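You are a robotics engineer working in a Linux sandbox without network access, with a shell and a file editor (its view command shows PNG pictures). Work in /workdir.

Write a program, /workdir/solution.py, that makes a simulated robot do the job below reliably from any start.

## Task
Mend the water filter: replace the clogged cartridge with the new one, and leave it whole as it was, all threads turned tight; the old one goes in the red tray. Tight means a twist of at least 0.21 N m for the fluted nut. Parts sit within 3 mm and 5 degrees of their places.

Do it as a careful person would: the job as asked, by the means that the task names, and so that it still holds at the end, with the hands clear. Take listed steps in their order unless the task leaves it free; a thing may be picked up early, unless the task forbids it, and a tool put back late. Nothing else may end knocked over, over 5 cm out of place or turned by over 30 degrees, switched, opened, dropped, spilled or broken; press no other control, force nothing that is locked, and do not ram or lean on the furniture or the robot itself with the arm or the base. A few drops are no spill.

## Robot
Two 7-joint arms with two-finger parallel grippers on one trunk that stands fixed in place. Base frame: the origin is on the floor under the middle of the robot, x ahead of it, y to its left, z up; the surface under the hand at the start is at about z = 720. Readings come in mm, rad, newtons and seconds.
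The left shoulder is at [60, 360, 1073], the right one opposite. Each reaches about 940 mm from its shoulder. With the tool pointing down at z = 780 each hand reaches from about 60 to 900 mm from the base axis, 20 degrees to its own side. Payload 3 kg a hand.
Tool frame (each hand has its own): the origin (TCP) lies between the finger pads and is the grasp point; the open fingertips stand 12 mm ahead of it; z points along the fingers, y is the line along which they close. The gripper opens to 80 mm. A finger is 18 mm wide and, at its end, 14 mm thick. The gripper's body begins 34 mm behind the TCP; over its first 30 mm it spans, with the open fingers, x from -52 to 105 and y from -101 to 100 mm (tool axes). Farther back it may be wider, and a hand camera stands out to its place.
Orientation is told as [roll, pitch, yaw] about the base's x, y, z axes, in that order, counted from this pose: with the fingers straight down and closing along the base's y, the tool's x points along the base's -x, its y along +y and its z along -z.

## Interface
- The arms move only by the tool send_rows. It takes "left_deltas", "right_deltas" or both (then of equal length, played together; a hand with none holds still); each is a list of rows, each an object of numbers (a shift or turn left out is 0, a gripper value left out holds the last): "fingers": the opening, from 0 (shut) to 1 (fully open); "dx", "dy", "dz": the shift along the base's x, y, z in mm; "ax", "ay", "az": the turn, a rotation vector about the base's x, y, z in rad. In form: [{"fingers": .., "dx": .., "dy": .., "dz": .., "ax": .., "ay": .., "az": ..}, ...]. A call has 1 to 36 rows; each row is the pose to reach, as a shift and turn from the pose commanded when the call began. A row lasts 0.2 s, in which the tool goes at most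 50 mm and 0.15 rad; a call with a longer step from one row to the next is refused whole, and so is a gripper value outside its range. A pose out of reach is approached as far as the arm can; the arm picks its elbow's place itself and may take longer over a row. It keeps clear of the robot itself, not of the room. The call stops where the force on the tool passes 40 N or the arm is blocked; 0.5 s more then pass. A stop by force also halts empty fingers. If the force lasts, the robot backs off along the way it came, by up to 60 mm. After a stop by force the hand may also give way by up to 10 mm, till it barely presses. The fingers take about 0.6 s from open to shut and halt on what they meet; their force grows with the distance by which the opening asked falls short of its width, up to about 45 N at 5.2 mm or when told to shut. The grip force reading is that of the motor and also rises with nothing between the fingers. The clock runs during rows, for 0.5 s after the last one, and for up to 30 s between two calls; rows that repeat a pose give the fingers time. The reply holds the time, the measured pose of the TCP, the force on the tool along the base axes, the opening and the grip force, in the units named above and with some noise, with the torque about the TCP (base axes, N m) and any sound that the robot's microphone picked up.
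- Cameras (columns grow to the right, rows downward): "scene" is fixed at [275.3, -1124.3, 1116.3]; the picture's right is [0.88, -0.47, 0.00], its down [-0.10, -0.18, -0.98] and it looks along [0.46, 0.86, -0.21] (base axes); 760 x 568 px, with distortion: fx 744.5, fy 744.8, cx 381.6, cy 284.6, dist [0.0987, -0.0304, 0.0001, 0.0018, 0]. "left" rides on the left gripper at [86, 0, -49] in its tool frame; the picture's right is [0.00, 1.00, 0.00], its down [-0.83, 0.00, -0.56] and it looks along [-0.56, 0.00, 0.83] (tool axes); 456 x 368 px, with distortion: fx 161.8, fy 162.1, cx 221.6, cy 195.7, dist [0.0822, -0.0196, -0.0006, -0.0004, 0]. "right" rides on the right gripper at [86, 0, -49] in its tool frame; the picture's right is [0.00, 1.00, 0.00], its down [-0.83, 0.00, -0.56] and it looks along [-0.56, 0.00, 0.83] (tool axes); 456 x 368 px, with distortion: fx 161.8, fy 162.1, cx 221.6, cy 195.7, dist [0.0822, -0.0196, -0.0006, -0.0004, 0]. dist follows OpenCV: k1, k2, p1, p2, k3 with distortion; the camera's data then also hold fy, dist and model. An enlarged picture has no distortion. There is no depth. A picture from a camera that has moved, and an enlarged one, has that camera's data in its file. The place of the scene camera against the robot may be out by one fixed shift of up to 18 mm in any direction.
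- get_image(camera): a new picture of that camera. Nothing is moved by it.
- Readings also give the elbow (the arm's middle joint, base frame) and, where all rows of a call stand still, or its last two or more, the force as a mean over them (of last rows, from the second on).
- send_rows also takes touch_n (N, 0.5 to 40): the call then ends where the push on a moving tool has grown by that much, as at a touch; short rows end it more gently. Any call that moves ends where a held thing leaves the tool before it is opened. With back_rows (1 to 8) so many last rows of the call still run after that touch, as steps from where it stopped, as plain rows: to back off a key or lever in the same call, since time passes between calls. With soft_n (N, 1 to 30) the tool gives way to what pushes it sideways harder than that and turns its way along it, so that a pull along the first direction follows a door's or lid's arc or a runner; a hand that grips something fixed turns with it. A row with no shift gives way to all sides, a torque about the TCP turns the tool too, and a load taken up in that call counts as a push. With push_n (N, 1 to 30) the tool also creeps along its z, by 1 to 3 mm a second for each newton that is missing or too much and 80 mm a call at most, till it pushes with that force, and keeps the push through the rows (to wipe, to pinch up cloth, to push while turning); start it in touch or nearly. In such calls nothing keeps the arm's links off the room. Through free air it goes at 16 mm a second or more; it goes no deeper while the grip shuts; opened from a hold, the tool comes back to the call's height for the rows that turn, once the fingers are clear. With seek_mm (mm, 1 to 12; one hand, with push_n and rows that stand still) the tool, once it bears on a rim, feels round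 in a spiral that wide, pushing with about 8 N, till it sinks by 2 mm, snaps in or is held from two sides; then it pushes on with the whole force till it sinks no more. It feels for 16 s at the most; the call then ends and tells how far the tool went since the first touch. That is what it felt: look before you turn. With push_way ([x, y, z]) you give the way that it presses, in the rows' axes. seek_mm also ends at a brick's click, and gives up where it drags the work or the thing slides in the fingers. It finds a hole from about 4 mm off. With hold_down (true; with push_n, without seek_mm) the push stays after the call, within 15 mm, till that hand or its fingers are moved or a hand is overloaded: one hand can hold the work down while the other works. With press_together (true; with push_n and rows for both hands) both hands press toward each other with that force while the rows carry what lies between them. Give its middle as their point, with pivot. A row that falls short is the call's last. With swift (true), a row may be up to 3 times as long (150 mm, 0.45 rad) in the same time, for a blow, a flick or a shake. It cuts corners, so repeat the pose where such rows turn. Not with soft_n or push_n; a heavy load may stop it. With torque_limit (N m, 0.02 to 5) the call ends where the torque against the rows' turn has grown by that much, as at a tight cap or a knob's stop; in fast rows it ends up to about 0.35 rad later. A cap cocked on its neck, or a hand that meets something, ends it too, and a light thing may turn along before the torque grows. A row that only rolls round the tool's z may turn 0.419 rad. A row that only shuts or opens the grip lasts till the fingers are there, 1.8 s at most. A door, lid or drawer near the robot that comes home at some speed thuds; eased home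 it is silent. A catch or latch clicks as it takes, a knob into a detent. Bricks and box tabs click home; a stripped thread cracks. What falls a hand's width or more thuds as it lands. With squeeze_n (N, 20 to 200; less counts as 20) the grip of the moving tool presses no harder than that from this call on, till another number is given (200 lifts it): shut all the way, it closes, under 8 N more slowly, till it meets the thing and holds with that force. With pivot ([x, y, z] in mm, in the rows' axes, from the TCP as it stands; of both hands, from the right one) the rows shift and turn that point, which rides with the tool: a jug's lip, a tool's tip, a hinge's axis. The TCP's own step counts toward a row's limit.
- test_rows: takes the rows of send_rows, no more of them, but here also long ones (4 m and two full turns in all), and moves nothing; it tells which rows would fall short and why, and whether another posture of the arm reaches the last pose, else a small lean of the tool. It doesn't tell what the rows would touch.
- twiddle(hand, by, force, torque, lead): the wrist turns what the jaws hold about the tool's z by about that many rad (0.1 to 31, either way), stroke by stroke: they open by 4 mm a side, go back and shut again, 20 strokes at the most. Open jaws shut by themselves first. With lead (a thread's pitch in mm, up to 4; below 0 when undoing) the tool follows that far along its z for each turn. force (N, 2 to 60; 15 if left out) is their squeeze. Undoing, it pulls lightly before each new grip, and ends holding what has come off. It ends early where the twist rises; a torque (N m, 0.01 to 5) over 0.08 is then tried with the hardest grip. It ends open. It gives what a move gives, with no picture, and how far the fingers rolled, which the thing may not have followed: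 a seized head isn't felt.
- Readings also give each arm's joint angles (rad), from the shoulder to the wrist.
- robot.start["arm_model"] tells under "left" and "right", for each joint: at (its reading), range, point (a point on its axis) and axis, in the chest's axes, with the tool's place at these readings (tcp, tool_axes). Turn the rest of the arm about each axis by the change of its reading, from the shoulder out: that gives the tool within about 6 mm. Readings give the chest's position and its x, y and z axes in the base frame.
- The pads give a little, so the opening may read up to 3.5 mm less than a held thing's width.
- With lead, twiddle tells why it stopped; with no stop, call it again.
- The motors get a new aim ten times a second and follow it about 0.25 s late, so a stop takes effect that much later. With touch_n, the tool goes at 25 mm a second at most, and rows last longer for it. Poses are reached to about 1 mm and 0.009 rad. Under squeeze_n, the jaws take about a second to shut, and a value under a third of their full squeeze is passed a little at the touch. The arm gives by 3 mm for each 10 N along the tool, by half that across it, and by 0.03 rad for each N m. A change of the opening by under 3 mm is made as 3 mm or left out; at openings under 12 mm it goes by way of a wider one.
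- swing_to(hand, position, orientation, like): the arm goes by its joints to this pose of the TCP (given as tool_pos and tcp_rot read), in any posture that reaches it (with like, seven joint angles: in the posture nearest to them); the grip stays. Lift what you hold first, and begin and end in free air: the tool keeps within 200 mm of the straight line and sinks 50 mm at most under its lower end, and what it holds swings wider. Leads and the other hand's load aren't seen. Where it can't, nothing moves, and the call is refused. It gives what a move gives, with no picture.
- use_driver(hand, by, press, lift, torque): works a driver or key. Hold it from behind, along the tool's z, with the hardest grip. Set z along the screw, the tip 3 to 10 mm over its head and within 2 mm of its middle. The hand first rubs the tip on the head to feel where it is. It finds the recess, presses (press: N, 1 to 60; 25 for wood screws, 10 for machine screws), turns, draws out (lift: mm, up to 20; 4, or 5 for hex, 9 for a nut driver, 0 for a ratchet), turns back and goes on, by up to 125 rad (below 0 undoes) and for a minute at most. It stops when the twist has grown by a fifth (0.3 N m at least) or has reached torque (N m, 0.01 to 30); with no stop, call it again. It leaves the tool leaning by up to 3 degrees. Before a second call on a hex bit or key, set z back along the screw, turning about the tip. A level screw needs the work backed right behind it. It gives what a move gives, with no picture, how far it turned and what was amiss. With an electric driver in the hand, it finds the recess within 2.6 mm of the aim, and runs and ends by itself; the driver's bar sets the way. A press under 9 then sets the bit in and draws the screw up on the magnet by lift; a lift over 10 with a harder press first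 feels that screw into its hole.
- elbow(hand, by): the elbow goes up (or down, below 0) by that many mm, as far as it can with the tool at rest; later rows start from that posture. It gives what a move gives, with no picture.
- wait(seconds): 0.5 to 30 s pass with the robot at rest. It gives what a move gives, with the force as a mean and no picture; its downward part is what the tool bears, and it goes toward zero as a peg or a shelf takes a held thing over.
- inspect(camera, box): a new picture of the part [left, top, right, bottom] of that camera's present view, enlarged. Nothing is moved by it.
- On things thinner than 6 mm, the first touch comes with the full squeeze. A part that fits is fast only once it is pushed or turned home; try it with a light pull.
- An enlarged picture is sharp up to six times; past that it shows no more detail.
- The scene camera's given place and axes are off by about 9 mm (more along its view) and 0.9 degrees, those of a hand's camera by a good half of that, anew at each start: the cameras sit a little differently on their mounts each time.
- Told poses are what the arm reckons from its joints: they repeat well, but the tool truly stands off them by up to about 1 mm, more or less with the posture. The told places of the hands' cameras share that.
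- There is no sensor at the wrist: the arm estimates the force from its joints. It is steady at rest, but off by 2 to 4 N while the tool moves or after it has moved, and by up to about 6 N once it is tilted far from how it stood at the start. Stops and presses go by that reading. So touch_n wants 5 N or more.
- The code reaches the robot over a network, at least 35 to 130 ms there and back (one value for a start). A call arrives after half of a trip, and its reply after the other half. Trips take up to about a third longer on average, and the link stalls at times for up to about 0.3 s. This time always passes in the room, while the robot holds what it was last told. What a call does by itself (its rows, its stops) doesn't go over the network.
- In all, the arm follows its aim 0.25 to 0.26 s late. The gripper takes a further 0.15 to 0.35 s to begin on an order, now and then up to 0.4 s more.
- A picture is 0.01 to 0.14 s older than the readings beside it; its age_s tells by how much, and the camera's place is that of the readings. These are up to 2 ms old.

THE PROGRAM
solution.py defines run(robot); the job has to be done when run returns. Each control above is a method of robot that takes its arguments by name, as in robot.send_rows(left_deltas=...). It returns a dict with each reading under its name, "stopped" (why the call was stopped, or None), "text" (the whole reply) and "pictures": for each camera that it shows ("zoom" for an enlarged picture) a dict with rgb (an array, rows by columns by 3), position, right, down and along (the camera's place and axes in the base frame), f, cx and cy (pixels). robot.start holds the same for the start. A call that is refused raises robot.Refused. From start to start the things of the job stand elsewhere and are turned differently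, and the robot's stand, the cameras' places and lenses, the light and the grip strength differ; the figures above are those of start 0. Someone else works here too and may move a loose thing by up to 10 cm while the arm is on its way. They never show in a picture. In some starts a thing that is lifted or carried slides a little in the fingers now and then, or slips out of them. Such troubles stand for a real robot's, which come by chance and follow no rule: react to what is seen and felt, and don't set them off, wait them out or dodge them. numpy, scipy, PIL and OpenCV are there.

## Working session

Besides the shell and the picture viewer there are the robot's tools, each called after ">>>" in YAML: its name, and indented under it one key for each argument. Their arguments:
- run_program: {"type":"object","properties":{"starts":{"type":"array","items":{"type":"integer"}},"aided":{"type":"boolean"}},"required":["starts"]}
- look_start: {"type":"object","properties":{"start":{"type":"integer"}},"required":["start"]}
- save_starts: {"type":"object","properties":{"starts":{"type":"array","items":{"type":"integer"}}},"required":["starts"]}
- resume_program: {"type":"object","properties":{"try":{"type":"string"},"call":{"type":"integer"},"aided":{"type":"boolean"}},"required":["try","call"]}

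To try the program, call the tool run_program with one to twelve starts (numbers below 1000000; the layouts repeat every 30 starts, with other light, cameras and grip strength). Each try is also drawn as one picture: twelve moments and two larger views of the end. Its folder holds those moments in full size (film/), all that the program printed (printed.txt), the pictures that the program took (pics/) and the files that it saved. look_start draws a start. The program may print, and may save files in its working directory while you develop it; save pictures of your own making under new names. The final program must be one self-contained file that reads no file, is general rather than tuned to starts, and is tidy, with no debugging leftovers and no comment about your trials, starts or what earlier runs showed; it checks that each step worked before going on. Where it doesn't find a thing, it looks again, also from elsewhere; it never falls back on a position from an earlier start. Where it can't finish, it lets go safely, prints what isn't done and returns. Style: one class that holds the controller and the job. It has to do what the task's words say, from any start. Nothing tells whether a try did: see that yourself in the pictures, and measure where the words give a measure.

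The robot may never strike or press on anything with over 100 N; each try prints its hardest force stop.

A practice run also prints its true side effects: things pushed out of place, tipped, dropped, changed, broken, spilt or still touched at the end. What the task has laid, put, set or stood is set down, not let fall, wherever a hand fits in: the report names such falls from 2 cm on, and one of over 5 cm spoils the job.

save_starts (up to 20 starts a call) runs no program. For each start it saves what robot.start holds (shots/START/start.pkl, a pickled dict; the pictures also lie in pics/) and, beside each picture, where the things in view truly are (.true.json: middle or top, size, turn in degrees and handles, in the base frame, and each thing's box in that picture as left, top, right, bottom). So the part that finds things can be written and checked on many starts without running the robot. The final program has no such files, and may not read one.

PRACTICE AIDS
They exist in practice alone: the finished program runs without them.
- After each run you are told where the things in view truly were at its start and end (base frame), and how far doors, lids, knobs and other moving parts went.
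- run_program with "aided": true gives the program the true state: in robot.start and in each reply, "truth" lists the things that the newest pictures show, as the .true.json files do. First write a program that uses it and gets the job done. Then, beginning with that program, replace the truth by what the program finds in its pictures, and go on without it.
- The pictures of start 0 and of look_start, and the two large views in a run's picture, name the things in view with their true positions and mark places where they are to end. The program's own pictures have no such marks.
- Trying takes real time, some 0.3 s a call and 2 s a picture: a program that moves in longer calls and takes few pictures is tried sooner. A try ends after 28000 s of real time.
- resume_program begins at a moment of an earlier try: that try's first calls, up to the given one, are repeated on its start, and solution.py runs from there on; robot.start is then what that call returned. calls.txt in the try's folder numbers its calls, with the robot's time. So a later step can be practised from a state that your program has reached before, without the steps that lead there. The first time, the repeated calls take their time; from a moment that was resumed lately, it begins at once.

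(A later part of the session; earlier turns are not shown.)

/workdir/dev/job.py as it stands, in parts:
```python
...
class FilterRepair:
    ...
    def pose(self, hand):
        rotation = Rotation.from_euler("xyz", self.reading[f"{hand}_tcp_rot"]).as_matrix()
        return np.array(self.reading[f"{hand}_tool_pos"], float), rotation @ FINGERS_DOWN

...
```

```bash
cd /workdir; grep -n "bring (nut,rod)" runs/013_start2/log.txt; awk '/bring \(nut,rod\)/{f=1} f' runs/013_start2/log.txt | cut -c1-330 | head -130
```

```text
153:[572s #233] bring (nut,rod)
198:[652s #295] bring (nut,rod)
231:[867s #347] bring (nut,rod)
[572s #233] bring (nut,rod)
[572s #233] plan (nut,rod) -> {grip={hand=left start=[0.00 0.00] ends=((0.00,0.00),(0.00,0.52),(0.00,-0.52),(0.00,1.05),(0.00,-1.05),(0.00,1.57),(0.00,-1.57),(0.00,-2.62)) axis=[0.00 0.00 1.00] margin=30.00} site=rod spot=[699.7 246.9 872.0] angles=[0.00 0.00] merit=160.00 margin=30.00} 
[572s #233] take (nut,{hand=left start=[0.00 0.00] ends=((0.00,0.00),(0.00,0.52),(0.00,-0.52),(0.00,1.05),(0.00,-1.05),(0.00,1.57),(0.00,-1.57),(0.00,-2.62)) axis=[0.00 0.00 1.00] margin=30.00})
[572s #233] sight_part (left,nut,[0.00 0.00])
[576s #236]    fit p236 nut foot [568.1 304.8 721.1] d [-0.22 0.26 0.12] lean 0.0 score 0.78
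[580s #238] feel_down (left,[568.1 304.8 736.1],0) -> 0.02 
[587s #241] thread_on (nut,{grip={hand=left start=[0.00 0.00] ends=((0.00,0.00),(0.00,0.52),(0.00,-0.52),(0.00,1.05),(0.00,-1.05),(0.00,1.57),(0.00,-1.57),(0.00,-2.62)) axis=[0.00 0.00 1.00] margin=30.00} site=rod spot=[699.7 246.9 872.0] angles=[0.00 0.00] merit=160.00 margin=30.00})
[590s #244]    truth fluted nut [680.0, 186.0, 906.0] 0 -157.0
[590s #244]    fit p244 stack foot [699.7 247.0 720.2] d [-0.01 0.08 0.23] lean 0.0 score 0.68
[590s #245]    truth fluted nut [680.0, 185.0, 906.0] 0 -157.0
[590s #245]    fit p245 nut foot [678.6 184.9 898.7] d [0.34 -0.36 -0.18] lean 2.0 score 0.83
[590s #245] gauge_load ([0.00 0.00]) -> [-0.03 0.00] {name=nut grip={hand=left start=[0.00 0.00] ends=((0.00,0.00),(0.00,0.52),(0.00,-0.52),(0.00,1.05),(0.00,-1.05),(0.00,1.57),(0.00,-1.57),(0.00,-2.62)) axis=[0.00 0.00 1.00] margin=30.00} width=30 foot=[-0.37 -0.34 15.2] axis=[0.03 -0.00 -1.00] taken_axis=[0.00 0.00 -1.00]}
[596s #250]    send_rows {'touch_n': 6} STOP stopped in row 5 (left hand): the force on the tool changed by as much as was asked; the commanded pose now lies on the row's line, as far along as the tool got pos [699.6, 247.6, 898.8] F [1.5, 0.2, 2.0] T [-0.08, 0.09, 0.0] gap 29.1 []
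[598s #251]    send_rows {'touch_n': 10} STOP stopped in row 3 (left hand): the force on the tool changed by as much as was asked; the commanded pose now lies on the row's line, as far along as the tool got pos [699.4, 247.6, 898.5] F [1.3, -0.1, 1.6] T [0.01, 0.09, 0.06] gap 29.1 []
[598s #251] feel_down (left,[699.8 247.3 894.9],4) -> 3.57 
[603s #256]    truth fluted nut [681.0, 185.0, 906.0] 3 -157.0
[603s #256]    fit p256 stack foot [699.8 247.0 720.4] d [0.07 0.03 0.43] lean 0.0 score 0.70
[603s #257]    fit p257 nut foot [679.7 184.7 898.6] d [-0.05 0.21 0.51] lean 1.0 score 0.86
[603s #257] gauge_load ([0.00 0.00]) -> [-0.01 0.00] {name=nut grip={hand=left start=[0.00 0.00] ends=((0.00,0.00),(0.00,0.52),(0.00,-0.52),(0.00,1.05),(0.00,-1.05),(0.00,1.57),(0.00,-1.57),(0.00,-2.62)) axis=[0.00 0.00 1.00] margin=30.00} width=30 foot=[-0.26 -0.15 14.7] axis=[0.01 0.00 -1.00] taken_axis=[0.00 0.00 -1.00]}
[608s #260]    send_rows {'touch_n': 6} STOP stopped in row 6 (left hand): the force on the tool changed by as much as was asked; the commanded pose now lies on the row's line, as far along as the tool got pos [699.5, 247.4, 898.3] F [0.9, 0.2, 3.3] T [-0.08, 0.07, 0.17] gap 29.1 []
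[609s #261]    send_rows {'touch_n': 10} STOP stopped in row 4 (left hand): the force on the tool changed by as much as was asked; the commanded pose now lies on the row's line, as far along as the tool got pos [699.5, 247.4, 898.2] F [0.7, 0.5, 2.8] T [-0.06, 0.04, 0.16] gap 29.1 []
[609s #261] feel_down (left,[699.6 247.2 894.6],4) -> 3.57 
[613s #265]    truth fluted nut [680.0, 186.0, 906.0] 4 -158.0
[613s #265]    fit p265 stack foot [699.6 247.0 720.3] d [-0.15 -0.03 0.27] lean 0.0 score 0.68
[613s #266]    fit p266 nut foot [678.3 185.4 898.1] d [-0.59 0.19 -0.46] lean 1.7 score 0.92
[613s #266] gauge_load ([0.00 0.00]) -> [0.03 0.00] {name=nut grip={hand=left start=[0.00 0.00] ends=((0.00,0.00),(0.00,0.52),(0.00,-0.52),(0.00,1.05),(0.00,-1.05),(0.00,1.57),(0.00,-1.57),(0.00,-2.62)) axis=[0.00 0.00 1.00] margin=30.00} width=30 foot=[0.36 -0.13 15.2] axis=[-0.03 -0.00 -1.00] taken_axis=[0.00 0.00 -1.00]}
[620s #271]    send_rows {'touch_n': 6} STOP stopped in row 5 (left hand): the force on the tool changed by as much as was asked; the commanded pose now lies on the row's line, as far along as the tool got pos [699.2, 246.6, 898.2] F [1.0, 1.9, 1.4] T [-0.17, 0.19, 0.14] gap 29.1 []
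[621s #272]    send_rows {'touch_n': 10} STOP stopped in row 3 (left hand): the force on the tool changed by as much as was asked; the commanded pose now lies on the row's line, as far along as the tool got pos [699.5, 246.6, 898.0] F [1.6, 1.5, 1.7] T [-0.15, 0.15, 0.18] gap 29.1 []
[621s #272] feel_down (left,[699.6 247.1 894.9],4) -> 3.07 
[626s #277]    truth fluted nut [679.0, 186.0, 906.0] 5 -159.0
[626s #277]    fit p277 stack foot [699.7 246.9 720.0] d [0.10 -0.10 0.03] lean 0.0 score 0.68
[626s #278]    fit p278 nut foot [676.5 185.7 898.4] d [-0.77 0.40 0.19] lean 2.6 score 0.93
[626s #278] gauge_load ([0.00 0.00]) -> [0.08 0.00] {name=nut grip={hand=left start=[0.00 0.00] ends=((0.00,0.00),(0.00,0.52),(0.00,-0.52),(0.00,1.05),(0.00,-1.05),(0.00,1.57),(0.00,-1.57),(0.00,-2.62)) axis=[0.00 0.00 1.00] margin=30.00} width=30 foot=[1.21 0.04 14.9] axis=[-0.08 -0.00 -1.00] taken_axis=[0.00 0.00 -1.00]}
[633s #283]    send_rows {'touch_n': 6} STOP stopped in row 6 (left hand): the force on the tool changed by as much as was asked; the commanded pose now lies on the row's line, as far along as the tool got pos [698.9, 246.7, 897.9] F [0.3, 1.1, 2.3] T [-0.2, 0.09, 0.05] gap 29.1 []
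[634s #284]    send_rows {'touch_n': 10} STOP stopped in row 3 (left hand): the force on the tool changed by as much as was asked; the commanded pose now lies on the row's line, as far along as the tool got pos [699.1, 246.6, 897.6] F [0.2, 1.1, 1.9] T [-0.16, 0.11, 0.06] gap 29.0 []
[634s #284] feel_down (left,[699.7 246.9 894.5],4) -> 3.08 
[636s #285] !! thread_on the fluted nut does not go over the rod
[636s #285] get_clear ()
[637s #286] take_stock ()
[637s #286] find_base ()
[642s #289]    truth fluted nut [530.0, 401.0, 1073.0] 7 -139.0
[646s #292]    truth fluted nut [530.0, 400.0, 1073.0] 7 -139.0
[646s #292] sight_part (right,old,[0.00 0.00])
[652s #295]    truth fluted nut [530.0, 401.0, 1073.0] 7 -139.0
[652s #295]    fit p295 new foot [837.0 -205.3 725.6] d [0.24 -0.08 0.75] lean 0.0 score 0.83
[652s #295] bring (nut,rod)
[652s #295] plan (nut,rod) -> {grip={hand=left start=[0.00 0.00] ends=((0.00,0.00),(0.00,0.52),(0.00,-0.52),(0.00,1.05),(0.00,-1.05),(0.00,1.57),(0.00,-1.57),(0.00,-2.62)) axis=[0.00 0.00 1.00] margin=30.00} site=rod spot=[700.9 248.5 872.0] angles=[0.00 0.00] merit=160.00 margin=30.00} 
[652s #295] thread_on (nut,{grip={hand=left start=[0.00 0.00] ends=((0.00,0.00),(0.00,0.52),(0.00,-0.52),(0.00,1.05),(0.00,-1.05),(0.00,1.57),(0.00,-1.57),(0.00,-2.62)) axis=[0.00 0.00 1.00] margin=30.00} site=rod spot=[700.9 248.5 872.0] angles=[0.00 0.00] merit=160.00 margin=30.00})
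[662s #300]    truth fluted nut [681.0, 187.0, 907.0] 12 -159.0
[662s #300]    fit p300 stack foot [699.8 247.1 720.2] d [-1.15 -1.41 0.19] lean 0.0 score 0.69
[662s #301]    fit p301 nut foot [677.7 186.9 899.9] d [-1.04 0.32 0.44] lean 9.6 score 0.96
[662s #301] gauge_load ([0.00 0.00]) -> [0.17 0.00] {name=nut grip={hand=left start=[0.00 0.00] ends=((0.00,0.00),(0.00,0.52),(0.00,-0.52),(0.00,1.05),(0.00,-1.05),(0.00,1.57),(0.00,-1.57),(0.00,-2.62)) axis=[0.00 0.00 1.00] margin=30.00} width=30 foot=[2.30 0.07 14.5] axis=[-0.16 -0.01 -0.99] taken_axis=[0.00 0.00 -1.00]}
[669s #306]    send_rows {'touch_n': 6} STOP stopped in row 5 (left hand): the force on the tool changed by as much as was asked; the commanded pose now lies on the row's line, as far along as the tool got pos [699.3, 247.5, 898.0] F [0.0, 0.2, 2.5] T [-0.04, -0.04, 0.01] gap 29.0 []
[670s #307]    send_rows {'touch_n': 10} STOP stopped in row 4 (left hand): the force on the tool changed by as much as was asked; the commanded pose now lies on the row's line, as far along as the tool got pos [699.5, 247.6, 897.7] F [-0.3, 0.4, 2.1] T [-0.06, -0.11, 0.01] gap 28.8 []
[670s #307] feel_down (left,[699.6 247.1 894.4],4) -> 3.33 
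[674s #311]    truth fluted nut [673.0, 187.0, 906.0] 8 -162.0
[674s #311]    fit p311 stack foot [699.4 247.2 720.6] d [-0.40 0.04 0.62] lean 0.0 score 0.72
[674s #312]    fit p312 nut foot [671.7 186.3 897.8] d [0.42 -0.32 0.16] lean 2.7 score 0.78
[674s #312] gauge_load ([0.00 0.00]) -> [0.22 0.00] {name=nut grip={hand=left start=[0.00 0.00] ends=((0.00,0.00),(0.00,0.52),(0.00,-0.52),(0.00,1.05),(0.00,-1.05),(0.00,1.57),(0.00,-1.57),(0.00,-2.62)) axis=[0.00 0.00 1.00] margin=30.00} width=30 foot=[1.79 -0.12 14.4] axis=[-0.22 -0.02 -0.98] taken_axis=[0.00 0.00 -1.00]}
[680s #316]    send_rows {'touch_n': 6} STOP stopped in row 6 (left hand): the force on the tool changed by as much as was asked; the commanded pose now lies on the row's line, as far along as the tool got pos [697.7, 247.3, 894.4] F [-0.9, -0.8, 1.7] T [0.03, -0.21, 0.03] gap 28.5 []
[680s #316] feel_down (left,[698.0 247.5 894.6],4) -> -0.18 
[741s #317]    twiddle {'hand': 'left', 'by': 31, 'force': 20, 'torque': 0.18, 'lead': 1.25} STOP None pos [698.0, 247.5, 893.6] F [1.0, 1.0, 3.1] T [-0.19, 0.15, -0.03] gap 44.1 ['fingers rolled: 16.406', 'strokes: 6']
[819s #318]    twiddle {'hand': 'left', 'by': 31, 'force': 20, 'torque': 0.18, 'lead': 1.25} STOP the grip shut on nothing pos [694.5, 245.3, 904.7] F [0.0, -0.6, 1.7] T [0.03, 0.01, 0.05] gap 0.0 ['fingers rolled: 13.073', 'strokes: 6']
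[822s #320] tighten (left)
[824s #322]    truth new cartridge [700.0, 248.0, 790.0] 0 -115.0
[824s #322]    truth sealing cap [700.0, 248.0, 840.0] 0 -148.0
[824s #322]    truth clear filter housing [699.0, 247.0, 810.0] 0 -149.0
[824s #322]    truth fluted nut [700.0, 248.0, 882.0] 0 -55.0
[824s #322]    fit p322 stack foot [699.1 246.3 719.0] d [-0.24 -0.89 -0.97] lean 0.0 score 0.53
[824s #323]    fit p323 nut foot [698.0 247.2 874.7] d [-1.15 0.92 -1.79] lean 0.0 score 0.80
[829s #327] feel_down (left,[698.0 247.2 889.7],0) -> -0.91 
[844s #332] !! tighten the nut did not become tight
[844s #332] get_clear ()
[846s #334] take_stock ()
[846s #334] find_base ()
[848s #336]    truth fluted nut [700.0, 248.0, 882.0] 0 -97.0
[858s #343] sight_part (right,old,[0.00 0.00])
[867s #347]    fit p347 new foot [837.1 -205.3 725.9] d [0.06 0.05 0.29] lean 0.0 score 0.81
[867s #347] bring (nut,rod)
[867s #347] plan (nut,rod) -> {grip={hand=left start=[0.00 0.00] ends=((0.00,0.00),(0.00,0.52),(0.00,-0.52),(0.00,1.05),(0.00,-1.05),(0.00,1.57),(0.00,-1.57),(0.00,-2.62)) axis=[0.00 0.00 1.00] margin=30.00} site=rod spot=[699.2 246.7 872.0] angles=[0.00 0.00] merit=160.00 margin=30.00} 
[867s #347] take (nut,{hand=left start=[0.00 0.00] ends=((0.00,0.00),(0.00,0.52),(0.00,-0.52),(0.00,1.05),(0.00,-1.05),(0.00,1.57),(0.00,-1.57),(0.00,-2.62)) axis=[0.00 0.00 1.00] margin=30.00})
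[875s #351]    fit p351 stack foot [699.1 246.2 719.0] d [-0.16 -0.45 -0.99] lean 0.0 score 0.51
[875s #352]    fit p352 nut foot [698.6 247.0 873.9] d [-0.52 0.81 -2.60] lean 0.0 score 0.82
[881s #356] feel_down (left,[698.6 247.0 888.9],0) -> 0.30 
[949s #357]    twiddle {'hand': 'left', 'by': -31, 'force': 25, 'torque': 1.0, 'lead': -1.25} STOP None pos [699.7, 246.7, 891.9] F [1.3, 0.1, 2.5] T [0.01, 0.18, 0.04] gap 45.5 ['fingers rolled: -14.835', 'strokes: 6']
[1012s #358]    twiddle {'hand': 'left', 'by': -31, 'force': 25, 'torque': 1.0, 'lead': -1.25} STOP None pos [699.3, 247.2, 894.7] F [0.4, 1.2, 2.0] T [-0.02, 0.1, 0.04] gap 45.4 ['fingers rolled: -12.566', 'strokes: 5']
[1031s #359]    twiddle {'hand': 'left', 'by': -31, 'force': 25, 'torque': 1.0, 'lead': -1.25} STOP it has come off its thread and is still held pos [699.3, 247.3, 900.8] F [-0.7, 1.0, 1.5] T [-0.08, -0.08, 0.1] gap 29.4 ['fingers rolled: -3.142', 'strokes: 2']
[1033s #361] thread_on (nut,{grip={hand=left start=[0.00 0.00] ends=((0.00,0.00),(0.00,0.52),(0.00,-0.52),(0.00,1.05),(0.00,-1.05),(0.00,1.57),(0.00,-1.57),(0.00,-2.62)) axis=[0.00 0.00 1.00] margin=30.00} site=rod spot=[699.2 246.7 872.0] angles=[0.00 0.00] merit=160.00 margin=30.00})
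[1039s #364]    truth new cartridge [700.0, 247.0, 790.0] 0 -115.0
[1039s #364]    truth fluted nut [678.0, 185.0, 906.0] 0 79.0
[1039s #364]    fit p364 stack foot [698.9 246.4 719.9] d [-0.23 0.15 -0.10] lean 0.0 score 0.67
[1039s #365]    fit p365 nut foot [676.8 184.0 898.3] d [-1.17 0.28 0.24] lean 1.8 score 0.87
[1039s #365] gauge_load ([0.00 0.00]) -> [-0.03 0.00] {name=nut grip={hand=left start=[0.00 0.00] ends=((0.00,0.00),(0.00,0.52),(0.00,-0.52),(0.00,1.05),(0.00,-1.05),(0.00,1.57),(0.00,-1.57),(0.00,-2.62)) axis=[0.00 0.00 1.00] margin=30.00} width=30 foot=[0.62 -0.26 15.1] axis=[0.03 0.00 -1.00] taken_axis=[0.00 -0.00 -1.00]}
[1046s #370]    send_rows {'touch_n': 6} STOP stopped in row 6 (left hand): the force on the tool changed by as much as was asked; the commanded pose now lies on the row's line, as far along as the tool got pos [699.6, 247.0, 895.3] F [0.2, 1.9, 2.5] T [-0.14, 0.17, 0.02] gap 29.1 []
[1046s #370] feel_down (left,[700.0 246.4 894.4],4) -> 0.86 
[1114s #371]    twiddle {'hand': 'left', 'by': 31, 'force': 20, 'torque': 0.18, 'lead': 1.25} STOP None pos [699.2, 247.1, 894.0] F [-0.1, 1.7, 3.6] T [-0.18, 0.07, 0.11] gap 45.6 ['fingers rolled: 19.548', 'strokes: 7']
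[1178s #372]    twiddle {'hand': 'left', 'by': 31, 'force': 20, 'torque': 0.18, 'lead': 1.25} STOP None pos [699.5, 247.1, 892.2] F [0.0, -1.6, 3.1] T [0.13, 0.07, 0.14] gap 44.4 ['fingers rolled: 15.708', 'strokes: 6']
[1204s #373]    twiddle {'hand': 'left', 'by': 31, 'force': 20, 'torque': 0.18, 'lead': 1.25} STOP the twist at the wrist rose to the torque asked for pos [699.7, 246.9, 892.4] F [-1.1, -0.1, 1.9] T [0.04, -0.06, 0.15] gap 42.7 ['fingers rolled: 2.374', 'strokes: 3']
[1206s #375] tighten (left)
[1211s #377]    truth fluted nut [700.0, 248.0, 880.0] 0 82.0
[1211s #377]    fit p377 stack foot [698.7 246.2 719.9] d [-0.18 -0.17 -0.08] lean 0.0 score 0.63
[1211s #378]    fit p378 nut foot [698.6 247.2 872.5] d [-0.08 0.99 -4.0] lean 0.0 score 0.82
[1217s #382] feel_down (left,[698.6 247.2 887.5],0) -> 0.41 
[1229s #385]    send_rows {'torque_limit': 0.42} STOP stopped in row 31 (left hand): the torque grew by the amount asked; the commanded pose is now the measured one pos [698.8, 247.5, 886.5] F [0.4, -0.4, 4.9] T [-0.31, 0.45, -0.15] gap 27.3 []
[1234s #389]    truth fluted nut [700.0, 248.0, 880.0] 0 68.0
[1234s #389]    fit p389 stack foot [698.8 246.3 719.8] d [0.13 0.06 -0.19] lean 0.0 score 0.62
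[1234s #390]    fit p390 nut foot [698.2 246.9 872.8] d [-0.60 0.60 -3.71] lean 0.0 score 0.84
[1234s #390] withdraw ()
[1234s #390] get_clear ()
[1238s #392] END
[1238s #392] /workdir/runs/013_start2
```

```bash
cd /workdir; cat > lg.sh <<'EOF'
#!/bin/bash
# lg.sh run pattern nlines
awk -v p="$2" 'index($0,p){f=1} f' runs/$1/log.txt | sed -E 's/ends=\(\([^a-z]*\)\) //g; s/; the commanded pose[^p]*(pose now lies on the row.s line, as far along as the tool got|is now the measured one)?//; s/the force on the tool changed by as much as was asked/TOUCH/; s/stopped in row/row/; s/axis=\[0.00 0.00 1.00\] //g; s/now lies on the row.s line, as far along as the tool got//; s/grip=\{[^}]*\} //; s/taken_axis=.*//' | cut -c1-${4:-200} | head -${3:-60}
EOF
chmod +x lg.sh; ./lg.sh 013_start27 "bring (nut,rod)" 200 | grep -v "plan\|sight_part" | head -70; for s in 0 5 17 22 11 18 29; do echo == $s; ./lg.sh 013_start$s "bring (nut,rod)" 200 | grep "feel_down\|gauge\|twiddle\|torque_limit" | cut -c1-170; done
```

```text
[578s #240] bring (nut,rod)
[578s #240] take (nut,{hand=left start=[0.00 0.00] margin=30.00})
[582s #243]    fit p243 nut foot [629.7 94.9 720.9] d [-0.46 -0.27 0.07] lean 0.0 score 0.78
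[588s #247] feel_down (left,[629.7 94.9 735.9],0) -> 0.13 
[594s #250] thread_on (nut,{site=rod spot=[779.2 92.8 872.0] angles=[0.00 0.00] merit=160.00 margin=30.00})
[597s #253]    truth fluted nut [748.0, 35.0, 906.0] 1 -125.0
[597s #253]    fit p253 stack foot [779.3 92.7 720.2] d [0.10 -0.06 0.16] lean 0.0 score 0.59
[597s #254]    fit p254 nut foot [747.7 34.8 898.4] d [0.55 -0.19 0.23] lean 1.8 score 0.83
[597s #254] gauge_load ([0.00 0.00]) -> [-0.02 0.00] {name=nut width=30 foot=[-0.88 -0.11 14.9] axis=[0.03 0.01 -1.00] 
[602s #257]    send_rows {'touch_n': 6} STOP row 6 (left hand): TOUCHpos [778.9, 92.9, 898.6] F [0.9, 1.1, -0.9] T [-0.03, 0.1, 0.07] gap 28.9 []
[603s #258]    send_rows {'touch_n': 10} STOP row 4 (left hand): TOUCHpos [778.9, 92.8, 898.4] F [0.0, 0.4, -2.1] T [0.05, -0.02, 0.05] gap 28.9 []
[603s #258] feel_down (left,[778.8 93.0 894.6],4) -> 3.83 
[608s #263]    truth fluted nut [749.0, 35.0, 905.0] 3 -126.0
[608s #263]    fit p263 stack foot [779.4 92.9 720.1] d [0.06 0.15 0.12] lean 0.0 score 0.59
[608s #264]    fit p264 nut foot [748.3 34.8 897.3] d [-0.37 0.18 -0.15] lean 1.4 score 0.81
[608s #264] gauge_load ([0.00 0.00]) -> [0.01 0.00] {name=nut width=30 foot=[-0.48 -0.10 15.1] axis=[-0.01 -0.00 -1.00] 
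[614s #269]    send_rows {'touch_n': 6} STOP row 5 (left hand): TOUCHpos [778.4, 93.3, 898.4] F [0.0, 2.1, 0.0] T [-0.05, -0.02, 0.08] gap 28.9 []
[616s #270]    send_rows {'touch_n': 10} STOP row 4 (left hand): TOUCHpos [779.7, 92.8, 898.5] F [1.5, 1.3, -0.7] T [-0.07, 0.21, 0.05] gap 27.4 []
[616s #270] feel_down (left,[778.8 93.2 894.7],4) -> 3.83 
[620s #275]    truth new cartridge [778.0, 93.0, 790.0] 0 53.0
[620s #275]    truth fluted nut [746.0, 37.0, 907.0] 0 -139.0
[620s #275]    fit p275 stack foot [779.7 92.5 720.2] d [0.28 -0.35 0.19] lean 0.0 score 0.60
[620s #276]    fit p276 nut foot [745.7 36.6 898.9] d [-1.64 0.60 0.57] lean 1.6 score 0.82
[620s #276] gauge_load ([0.00 0.00]) -> [-0.00 0.00] {name=nut width=30 foot=[1.26 -0.27 14.5] axis=[0.01 0.01 -1.00] 
[627s #281]    send_rows {'touch_n': 6} STOP row 6 (left hand): TOUCHpos [780.7, 92.3, 897.8] F [-0.5, -0.7, -1.1] T [0.15, 0.06, -0.03] gap 27.4 []
[628s #282]    send_rows {'touch_n': 10} STOP row 4 (left hand): TOUCHpos [780.7, 92.2, 897.9] F [-0.1, -0.5, -1.8] T [0.12, 0.08, -0.02] gap 27.4 []
[628s #282] feel_down (left,[781.0 92.3 894.1],4) -> 3.75 
[632s #286]    truth fluted nut [747.0, 36.0, 906.0] 1 -138.0
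[632s #286]    fit p286 stack foot [779.5 92.7 720.0] d [-0.20 0.20 0.05] lean 0.0 score 0.60
[632s #287]    fit p287 nut foot [746.3 35.7 897.7] d [-0.45 0.18 -0.31] lean 0.5 score 0.79
[632s #287] gauge_load ([0.00 0.00]) -> [-0.00 0.00] {name=nut width=30 foot=[1.74 -0.29 14.8] axis=[0.01 0.01 -1.00] 
[639s #292]    send_rows {'touch_n': 6} STOP row 6 (left hand): TOUCHpos [781.0, 92.1, 898.2] F [-0.1, -0.2, -0.3] T [0.04, -0.05, 0.0] gap 27.4 []
[640s #293]    send_rows {'touch_n': 10} STOP row 4 (left hand): TOUCHpos [781.0, 92.0, 898.2] F [-0.3, 0.1, -1.7] T [0.12, -0.1, 0.01] gap 27.4 []
[640s #293] feel_down (left,[781.2 92.4 894.3],4) -> 3.88 
[642s #294] !! thread_on the fluted nut does not go over the rod
[642s #294] get_clear ()
[642s #294] take_stock ()
[642s #294] find_base ()
[648s #297]    truth fluted nut [518.0, 400.0, 1073.0] 2 -108.0
[656s #303]    fit p303 new foot [720.1 -191.5 725.1] d [-0.00 0.22 0.31] lean 0.0 score 0.94
[656s #303] bring (nut,rod)
[656s #303] thread_on (nut,{site=rod spot=[779.9 93.6 872.0] angles=[0.00 0.00] merit=160.00 margin=30.00})
[666s #308]    truth fluted nut [747.0, 37.0, 906.0] 1 -138.0
[666s #308]    fit p308 stack foot [779.6 92.6 720.1] d [-0.39 -0.96 0.14] lean 0.0 score 0.59
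[666s #309]    fit p309 nut foot [747.2 37.3 898.2] d [0.29 0.18 0.22] lean 1.0 score 0.82
[666s #309] gauge_load ([0.00 0.00]) -> [-0.00 0.00] {name=nut width=30 foot=[1.56 -0.01 14.6] axis=[0.01 0.01 -1.00] 
[672s #314]    send_rows {'touch_n': 6} STOP row 6 (left hand): TOUCHpos [780.8, 91.9, 898.1] F [-1.0, 0.5, -2.5] T [0.04, -0.07, 0.13] gap 27.4 []
[674s #315]    send_rows {'touch_n': 10} STOP row 4 (left hand): TOUCHpos [780.6, 92.1, 897.9] F [0.0, -1.0, -0.5] T [0.25, 0.09, -0.05] gap 27.4 []
[674s #315] feel_down (left,[781.1 92.1 894.2],4) -> 3.71 
[678s #320]    truth fluted nut [747.0, 36.0, 906.0] 1 -138.0
[678s #320]    fit p320 stack foot [779.5 92.6 720.2] d [-0.00 -0.00 0.17] lean 0.0 score 0.59
[678s #321]    fit p321 nut foot [746.8 36.1 897.9] d [-0.11 -0.01 -0.07] lean 0.6 score 0.79
[678s #321] gauge_load ([0.00 0.00]) -> [-0.00 0.00] {name=nut width=30 foot=[1.65 -0.07 14.6] axis=[0.01 0.01 -1.00] 
[685s #326]    send_rows {'touch_n': 6} STOP row 6 (left hand): TOUCHpos [779.7, 92.6, 894.8] F [-1.6, 2.8, 2.5] T [-0.03, 0.14, 0.08] gap 27.4 []
[685s #326] feel_down (left,[781.1 92.1 894.3],4) -> 0.50 
[750s #327]    twiddle {'hand': 'left', 'by': 31, 'force': 20, 'torque': 0.18, 'lead': 1.25} STOP None pos [777.6, 93.8, 890.4] F [2.2, -1.1, -1.3] T [0.11, 0.26, 0.1] gap 42.6 ['fingers rolled: 19.19
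[813s #328]    twiddle {'hand': 'left', 'by': 31, 'force': 20, 'torque': 0.18, 'lead': 1.25} STOP None pos [778.7, 93.1, 888.0] F [-0.5, -0.6, -2.2] T [0.1, -0.1, 0.12] gap 42.6 ['fingers rolled: 15.7
[839s #329]    twiddle {'hand': 'left', 'by': 31, 'force': 20, 'torque': 0.18, 'lead': 1.25} STOP the twist at the wrist rose to the torque asked for pos [778.9, 93.6, 888.0] F [-1.1, -0.6, -0.7] T [0
[842s #331] tighten (left)
[847s #333]    truth fluted nut [778.0, 93.0, 880.0] 0 -140.0
[847s #333]    fit p333 stack foot [778.9 92.8 719.9] d [-0.61 0.17 -0.12] lean 0.0 score 0.65
[847s #334]    fit p334 nut foot [777.9 93.6 872.7] d [-1.04 0.79 -3.80] lean 0.0 score 0.81
[850s #336] feel_down (left,[777.9 93.6 887.7],0) -> -0.40 
[860s #339]    send_rows {'torque_limit': 0.42} STOP row 18 (left hand): the torque grew by the amount askedpos [778.2, 93.5, 887.4] F [-0.3, 1.4, 1.2] T [-0.32, 0.18, 0.01] gap 27.4 []
[864s #343]    truth fluted nut [778.0, 93.0, 880.0] 0 -153.0
[864s #343]    fit p343 stack foot [779.0 92.8 720.0] d [0.01 -0.05 -0.01] lean 0.0 score 0.63
[864s #344]    fit p344 nut foot [777.9 92.9 872.5] d [-1.02 0.14 -4.0] lean 0.0 score 0.83
[864s #344] withdraw ()
[864s #344] get_clear ()
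[869s #346] END
== 0
[539s #222] feel_down (left,[642.9 170.6 735.5],0) -> 0.10 
[549s #229] gauge_load ([0.00 0.00]) -> [-0.03 0.00] {name=nut width=30 foot=[-0.52 -0.49 15.3] axis=[0.03 0.00 -1.00] 
[554s #233] feel_down (left,[741.8 67.5 894.5],4) -> 0.60 
[622s #234]    twiddle {'hand': 'left', 'by': 31, 'force': 20, 'torque': 0.18, 'lead': 1.25} STOP None pos [742.1, 67.6, 893.7] F [0.1, -0.6, 0.2] T [-0.04, -0.02, -0.04]
[687s #235]    twiddle {'hand': 'left', 'by': 31, 'force': 20, 'torque': 0.18, 'lead': 1.25} STOP None pos [742.1, 67.4, 891.3] F [0.1, -1.4, 1.1] T [0.16, 0.02, -0.03] g
[714s #236]    twiddle {'hand': 'left', 'by': 31, 'force': 20, 'torque': 0.18, 'lead': 1.25} STOP the twist at the wrist rose to the torque asked for pos [741.8, 67.4, 89
[726s #245] feel_down (left,[740.3 68.0 887.6],0) -> -0.34 
[731s #248]    send_rows {'torque_limit': 0.42} STOP row 7 (left hand): the torque grew by the amount askedpos [740.8, 68.1, 887.3] F [-0.5, -2.0, 0.3] T [0.07, -0.06, 0.
== 5
[569s #246] feel_down (left,[628.3 274.6 735.9],0) -> 0.25 
[578s #253] gauge_load ([0.00 0.00]) -> [-0.03 0.00] {name=nut width=30 foot=[-0.86 -0.01 15.6] axis=[0.03 0.00 -1.00] 
[583s #256] feel_down (left,[733.6 178.3 895.4],4) -> 0.49 
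[651s #257]    twiddle {'hand': 'left', 'by': 31, 'force': 20, 'torque': 0.18, 'lead': 1.25} STOP None pos [734.5, 177.4, 893.6] F [0.4, 1.3, 0.3] T [-0.04, 0.02, -0.06] 
[714s #258]    twiddle {'hand': 'left', 'by': 31, 'force': 20, 'torque': 0.18, 'lead': 1.25} STOP None pos [733.5, 178.0, 890.2] F [1.6, 1.2, 0.0] T [-0.18, 0.27, -0.17] 
[741s #259]    twiddle {'hand': 'left', 'by': 31, 'force': 20, 'torque': 0.18, 'lead': 1.25} STOP the twist at the wrist rose to the torque asked for pos [734.9, 177.9, 8
[753s #268] feel_down (left,[733.1 177.7 888.0],0) -> -0.12 
[763s #271]    send_rows {'torque_limit': 0.42} STOP row 24 (left hand): the torque grew by the amount askedpos [734.0, 177.7, 887.2] F [0.5, 1.1, 0.7] T [-0.17, 0.48, 0.
== 17
[561s #234] feel_down (left,[613.4 51.7 736.3],0) -> -0.49 
[570s #241] gauge_load ([0.00 0.00]) -> [-0.03 0.00] {name=nut width=30 foot=[-0.52 0.26 15.2] axis=[0.03 0.01 -1.00] 
[577s #246] feel_down (left,[737.2 -19.6 894.7],4) -> 0.92 
[643s #247]    twiddle {'hand': 'left', 'by': 31, 'force': 20, 'torque': 0.18, 'lead': 1.25} STOP None pos [738.2, -19.7, 892.0] F [0.7, -1.2, 1.1] T [0.11, 0.13, 0.06] g
[707s #248]    twiddle {'hand': 'left', 'by': 31, 'force': 20, 'torque': 0.18, 'lead': 1.25} STOP None pos [738.6, -20.3, 890.9] F [-0.9, -0.9, 0.2] T [0.03, 0.03, -0.08]
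[734s #249]    twiddle {'hand': 'left', 'by': 31, 'force': 20, 'torque': 0.18, 'lead': 1.25} STOP the twist at the wrist rose to the torque asked for pos [737.6, -19.7, 8
[747s #258] feel_down (left,[736.9 -18.4 887.7],0) -> -0.12 
[755s #261]    send_rows {'torque_limit': 0.42} STOP row 14 (left hand): the torque grew by the amount askedpos [737.2, -18.7, 887.5] F [1.7, -2.2, -1.2] T [-0.14, 0.24, 
== 22
[754s #337] feel_down (left,[673.7 260.7 735.4],0) -> 0.03 
[763s #344] gauge_load ([0.00 0.00]) -> [-0.02 0.00] {name=nut width=30 foot=[-0.71 0.35 14.8] axis=[0.02 0.00 -1.00] 
[768s #347] feel_down (left,[803.8 204.0 894.8],4) -> 0.06 
[836s #348]    twiddle {'hand': 'left', 'by': 31, 'force': 20, 'torque': 0.18, 'lead': 1.25} STOP None pos [804.6, 203.6, 891.7] F [-0.7, 0.3, -0.8] T [0.02, -0.08, -0.15
[899s #349]    twiddle {'hand': 'left', 'by': 31, 'force': 20, 'torque': 0.18, 'lead': 1.25} STOP None pos [803.6, 203.9, 889.4] F [0.5, 0.2, 0.9] T [-0.16, 0.06, -0.01] 
[927s #350]    twiddle {'hand': 'left', 'by': 31, 'force': 20, 'torque': 0.18, 'lead': 1.25} STOP the twist at the wrist rose to the torque asked for pos [805.1, 203.8, 8
[940s #359] feel_down (left,[804.0 204.2 887.0],0) -> -0.19 
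[947s #362]    send_rows {'torque_limit': 0.42} STOP row 12 (left hand): the torque grew by the amount askedpos [804.2, 203.8, 886.7] F [0.2, -1.1, 0.3] T [0.26, -0.07, 0
== 11
[525s #219] feel_down (right,[629.3 -72.2 736.0],0) -> 0.23 
[534s #226] gauge_load ([0.00 0.00]) -> [-0.03 0.00] {name=nut width=30 foot=[-0.68 -0.73 15.2] axis=[0.03 -0.01 -1.00] 
[541s #231] feel_down (right,[762.9 -21.4 895.2],4) -> 0.57 
[606s #232]    twiddle {'hand': 'right', 'by': 31, 'force': 20, 'torque': 0.18, 'lead': 1.25} STOP None pos [762.5, -20.3, 893.3] F [1.0, 0.0, 0.3] T [0.15, 0.18, 0.14] g
[669s #233]    twiddle {'hand': 'right', 'by': 31, 'force': 20, 'torque': 0.18, 'lead': 1.25} STOP None pos [763.9, -20.5, 891.2] F [0.7, 1.2, 0.4] T [-0.1, 0.13, 0.12] g
[707s #234]    twiddle {'hand': 'right', 'by': 31, 'force': 20, 'torque': 0.18, 'lead': 1.25} STOP the twist at the wrist rose to the torque asked for pos [763.7, -20.9, 
[714s #241] feel_down (right,[762.7 -21.7 887.9],0) -> 0.74 
[720s #244]    send_rows {'torque_limit': 0.42} STOP row 9 (right hand): the torque grew by the amount askedpos [762.0, -21.0, 888.3] F [3.2, 1.7, 0.4] T [-0.15, -0.07, 0
== 18
[1093s #516] feel_down (right,[554.5 -40.4 736.2],0) -> -0.22 
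[1102s #523] gauge_load ([0.00 0.00]) -> [-0.03 0.00] {name=nut width=30 foot=[-0.34 0.11 15.2] axis=[0.03 -0.00 -1.00] 
[1109s #528] feel_down (right,[694.8 -6.4 895.1],4) -> 0.36 
[1175s #529]    twiddle {'hand': 'right', 'by': 31, 'force': 20, 'torque': 0.18, 'lead': 1.25} STOP None pos [693.5, -6.2, 892.3] F [-1.3, -0.1, 0.8] T [-0.04, -0.11, -0.
[1241s #530]    twiddle {'hand': 'right', 'by': 31, 'force': 20, 'torque': 0.18, 'lead': 1.25} STOP None pos [693.5, -7.2, 888.5] F [-0.9, -0.7, 2.3] T [0.13, -0.17, -0.0
[1279s #531]    twiddle {'hand': 'right', 'by': 31, 'force': 20, 'torque': 0.18, 'lead': 1.25} STOP the twist at the wrist rose to the torque asked for pos [694.0, -6.4, 
[1288s #540] feel_down (right,[693.4 -6.3 887.9],0) -> 0.09 
[1298s #543]    send_rows {'torque_limit': 0.42} STOP row 18 (right hand): the torque grew by the amount askedpos [694.2, -6.3, 888.0] F [2.0, -0.6, 3.6] T [-0.32, 0.01, 
== 29
[561s #238] feel_down (left,[568.8 244.9 736.8],0) -> -0.71 
[571s #245] gauge_load ([0.00 0.00]) -> [-0.03 0.00] {name=nut width=30 foot=[-0.13 0.73 14.5] axis=[0.03 0.00 -1.00] 
[578s #250] feel_down (left,[668.6 143.2 894.6],4) -> 0.98 
[646s #251]    twiddle {'hand': 'left', 'by': 31, 'force': 20, 'torque': 0.18, 'lead': 1.25} STOP None pos [669.3, 143.3, 894.1] F [0.1, 0.7, 0.1] T [-0.13, 0.0, -0.03] g
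[711s #252]    twiddle {'hand': 'left', 'by': 31, 'force': 20, 'torque': 0.18, 'lead': 1.25} STOP None pos [668.6, 143.9, 893.0] F [-0.5, 0.4, -0.9] T [-0.07, -0.02, -0.1
[739s #253]    twiddle {'hand': 'left', 'by': 31, 'force': 20, 'torque': 0.18, 'lead': 1.25} STOP the twist at the wrist rose to the torque asked for pos [669.1, 144.2, 8
[751s #262] feel_down (left,[667.8 144.8 888.9],0) -> 0.36 
[760s #265]    send_rows {'torque_limit': 0.42} STOP row 19 (left hand): the torque grew by the amount askedpos [667.9, 144.2, 889.2] F [-1.0, 0.5, 0.7] T [-0.3, 0.21, -0
```

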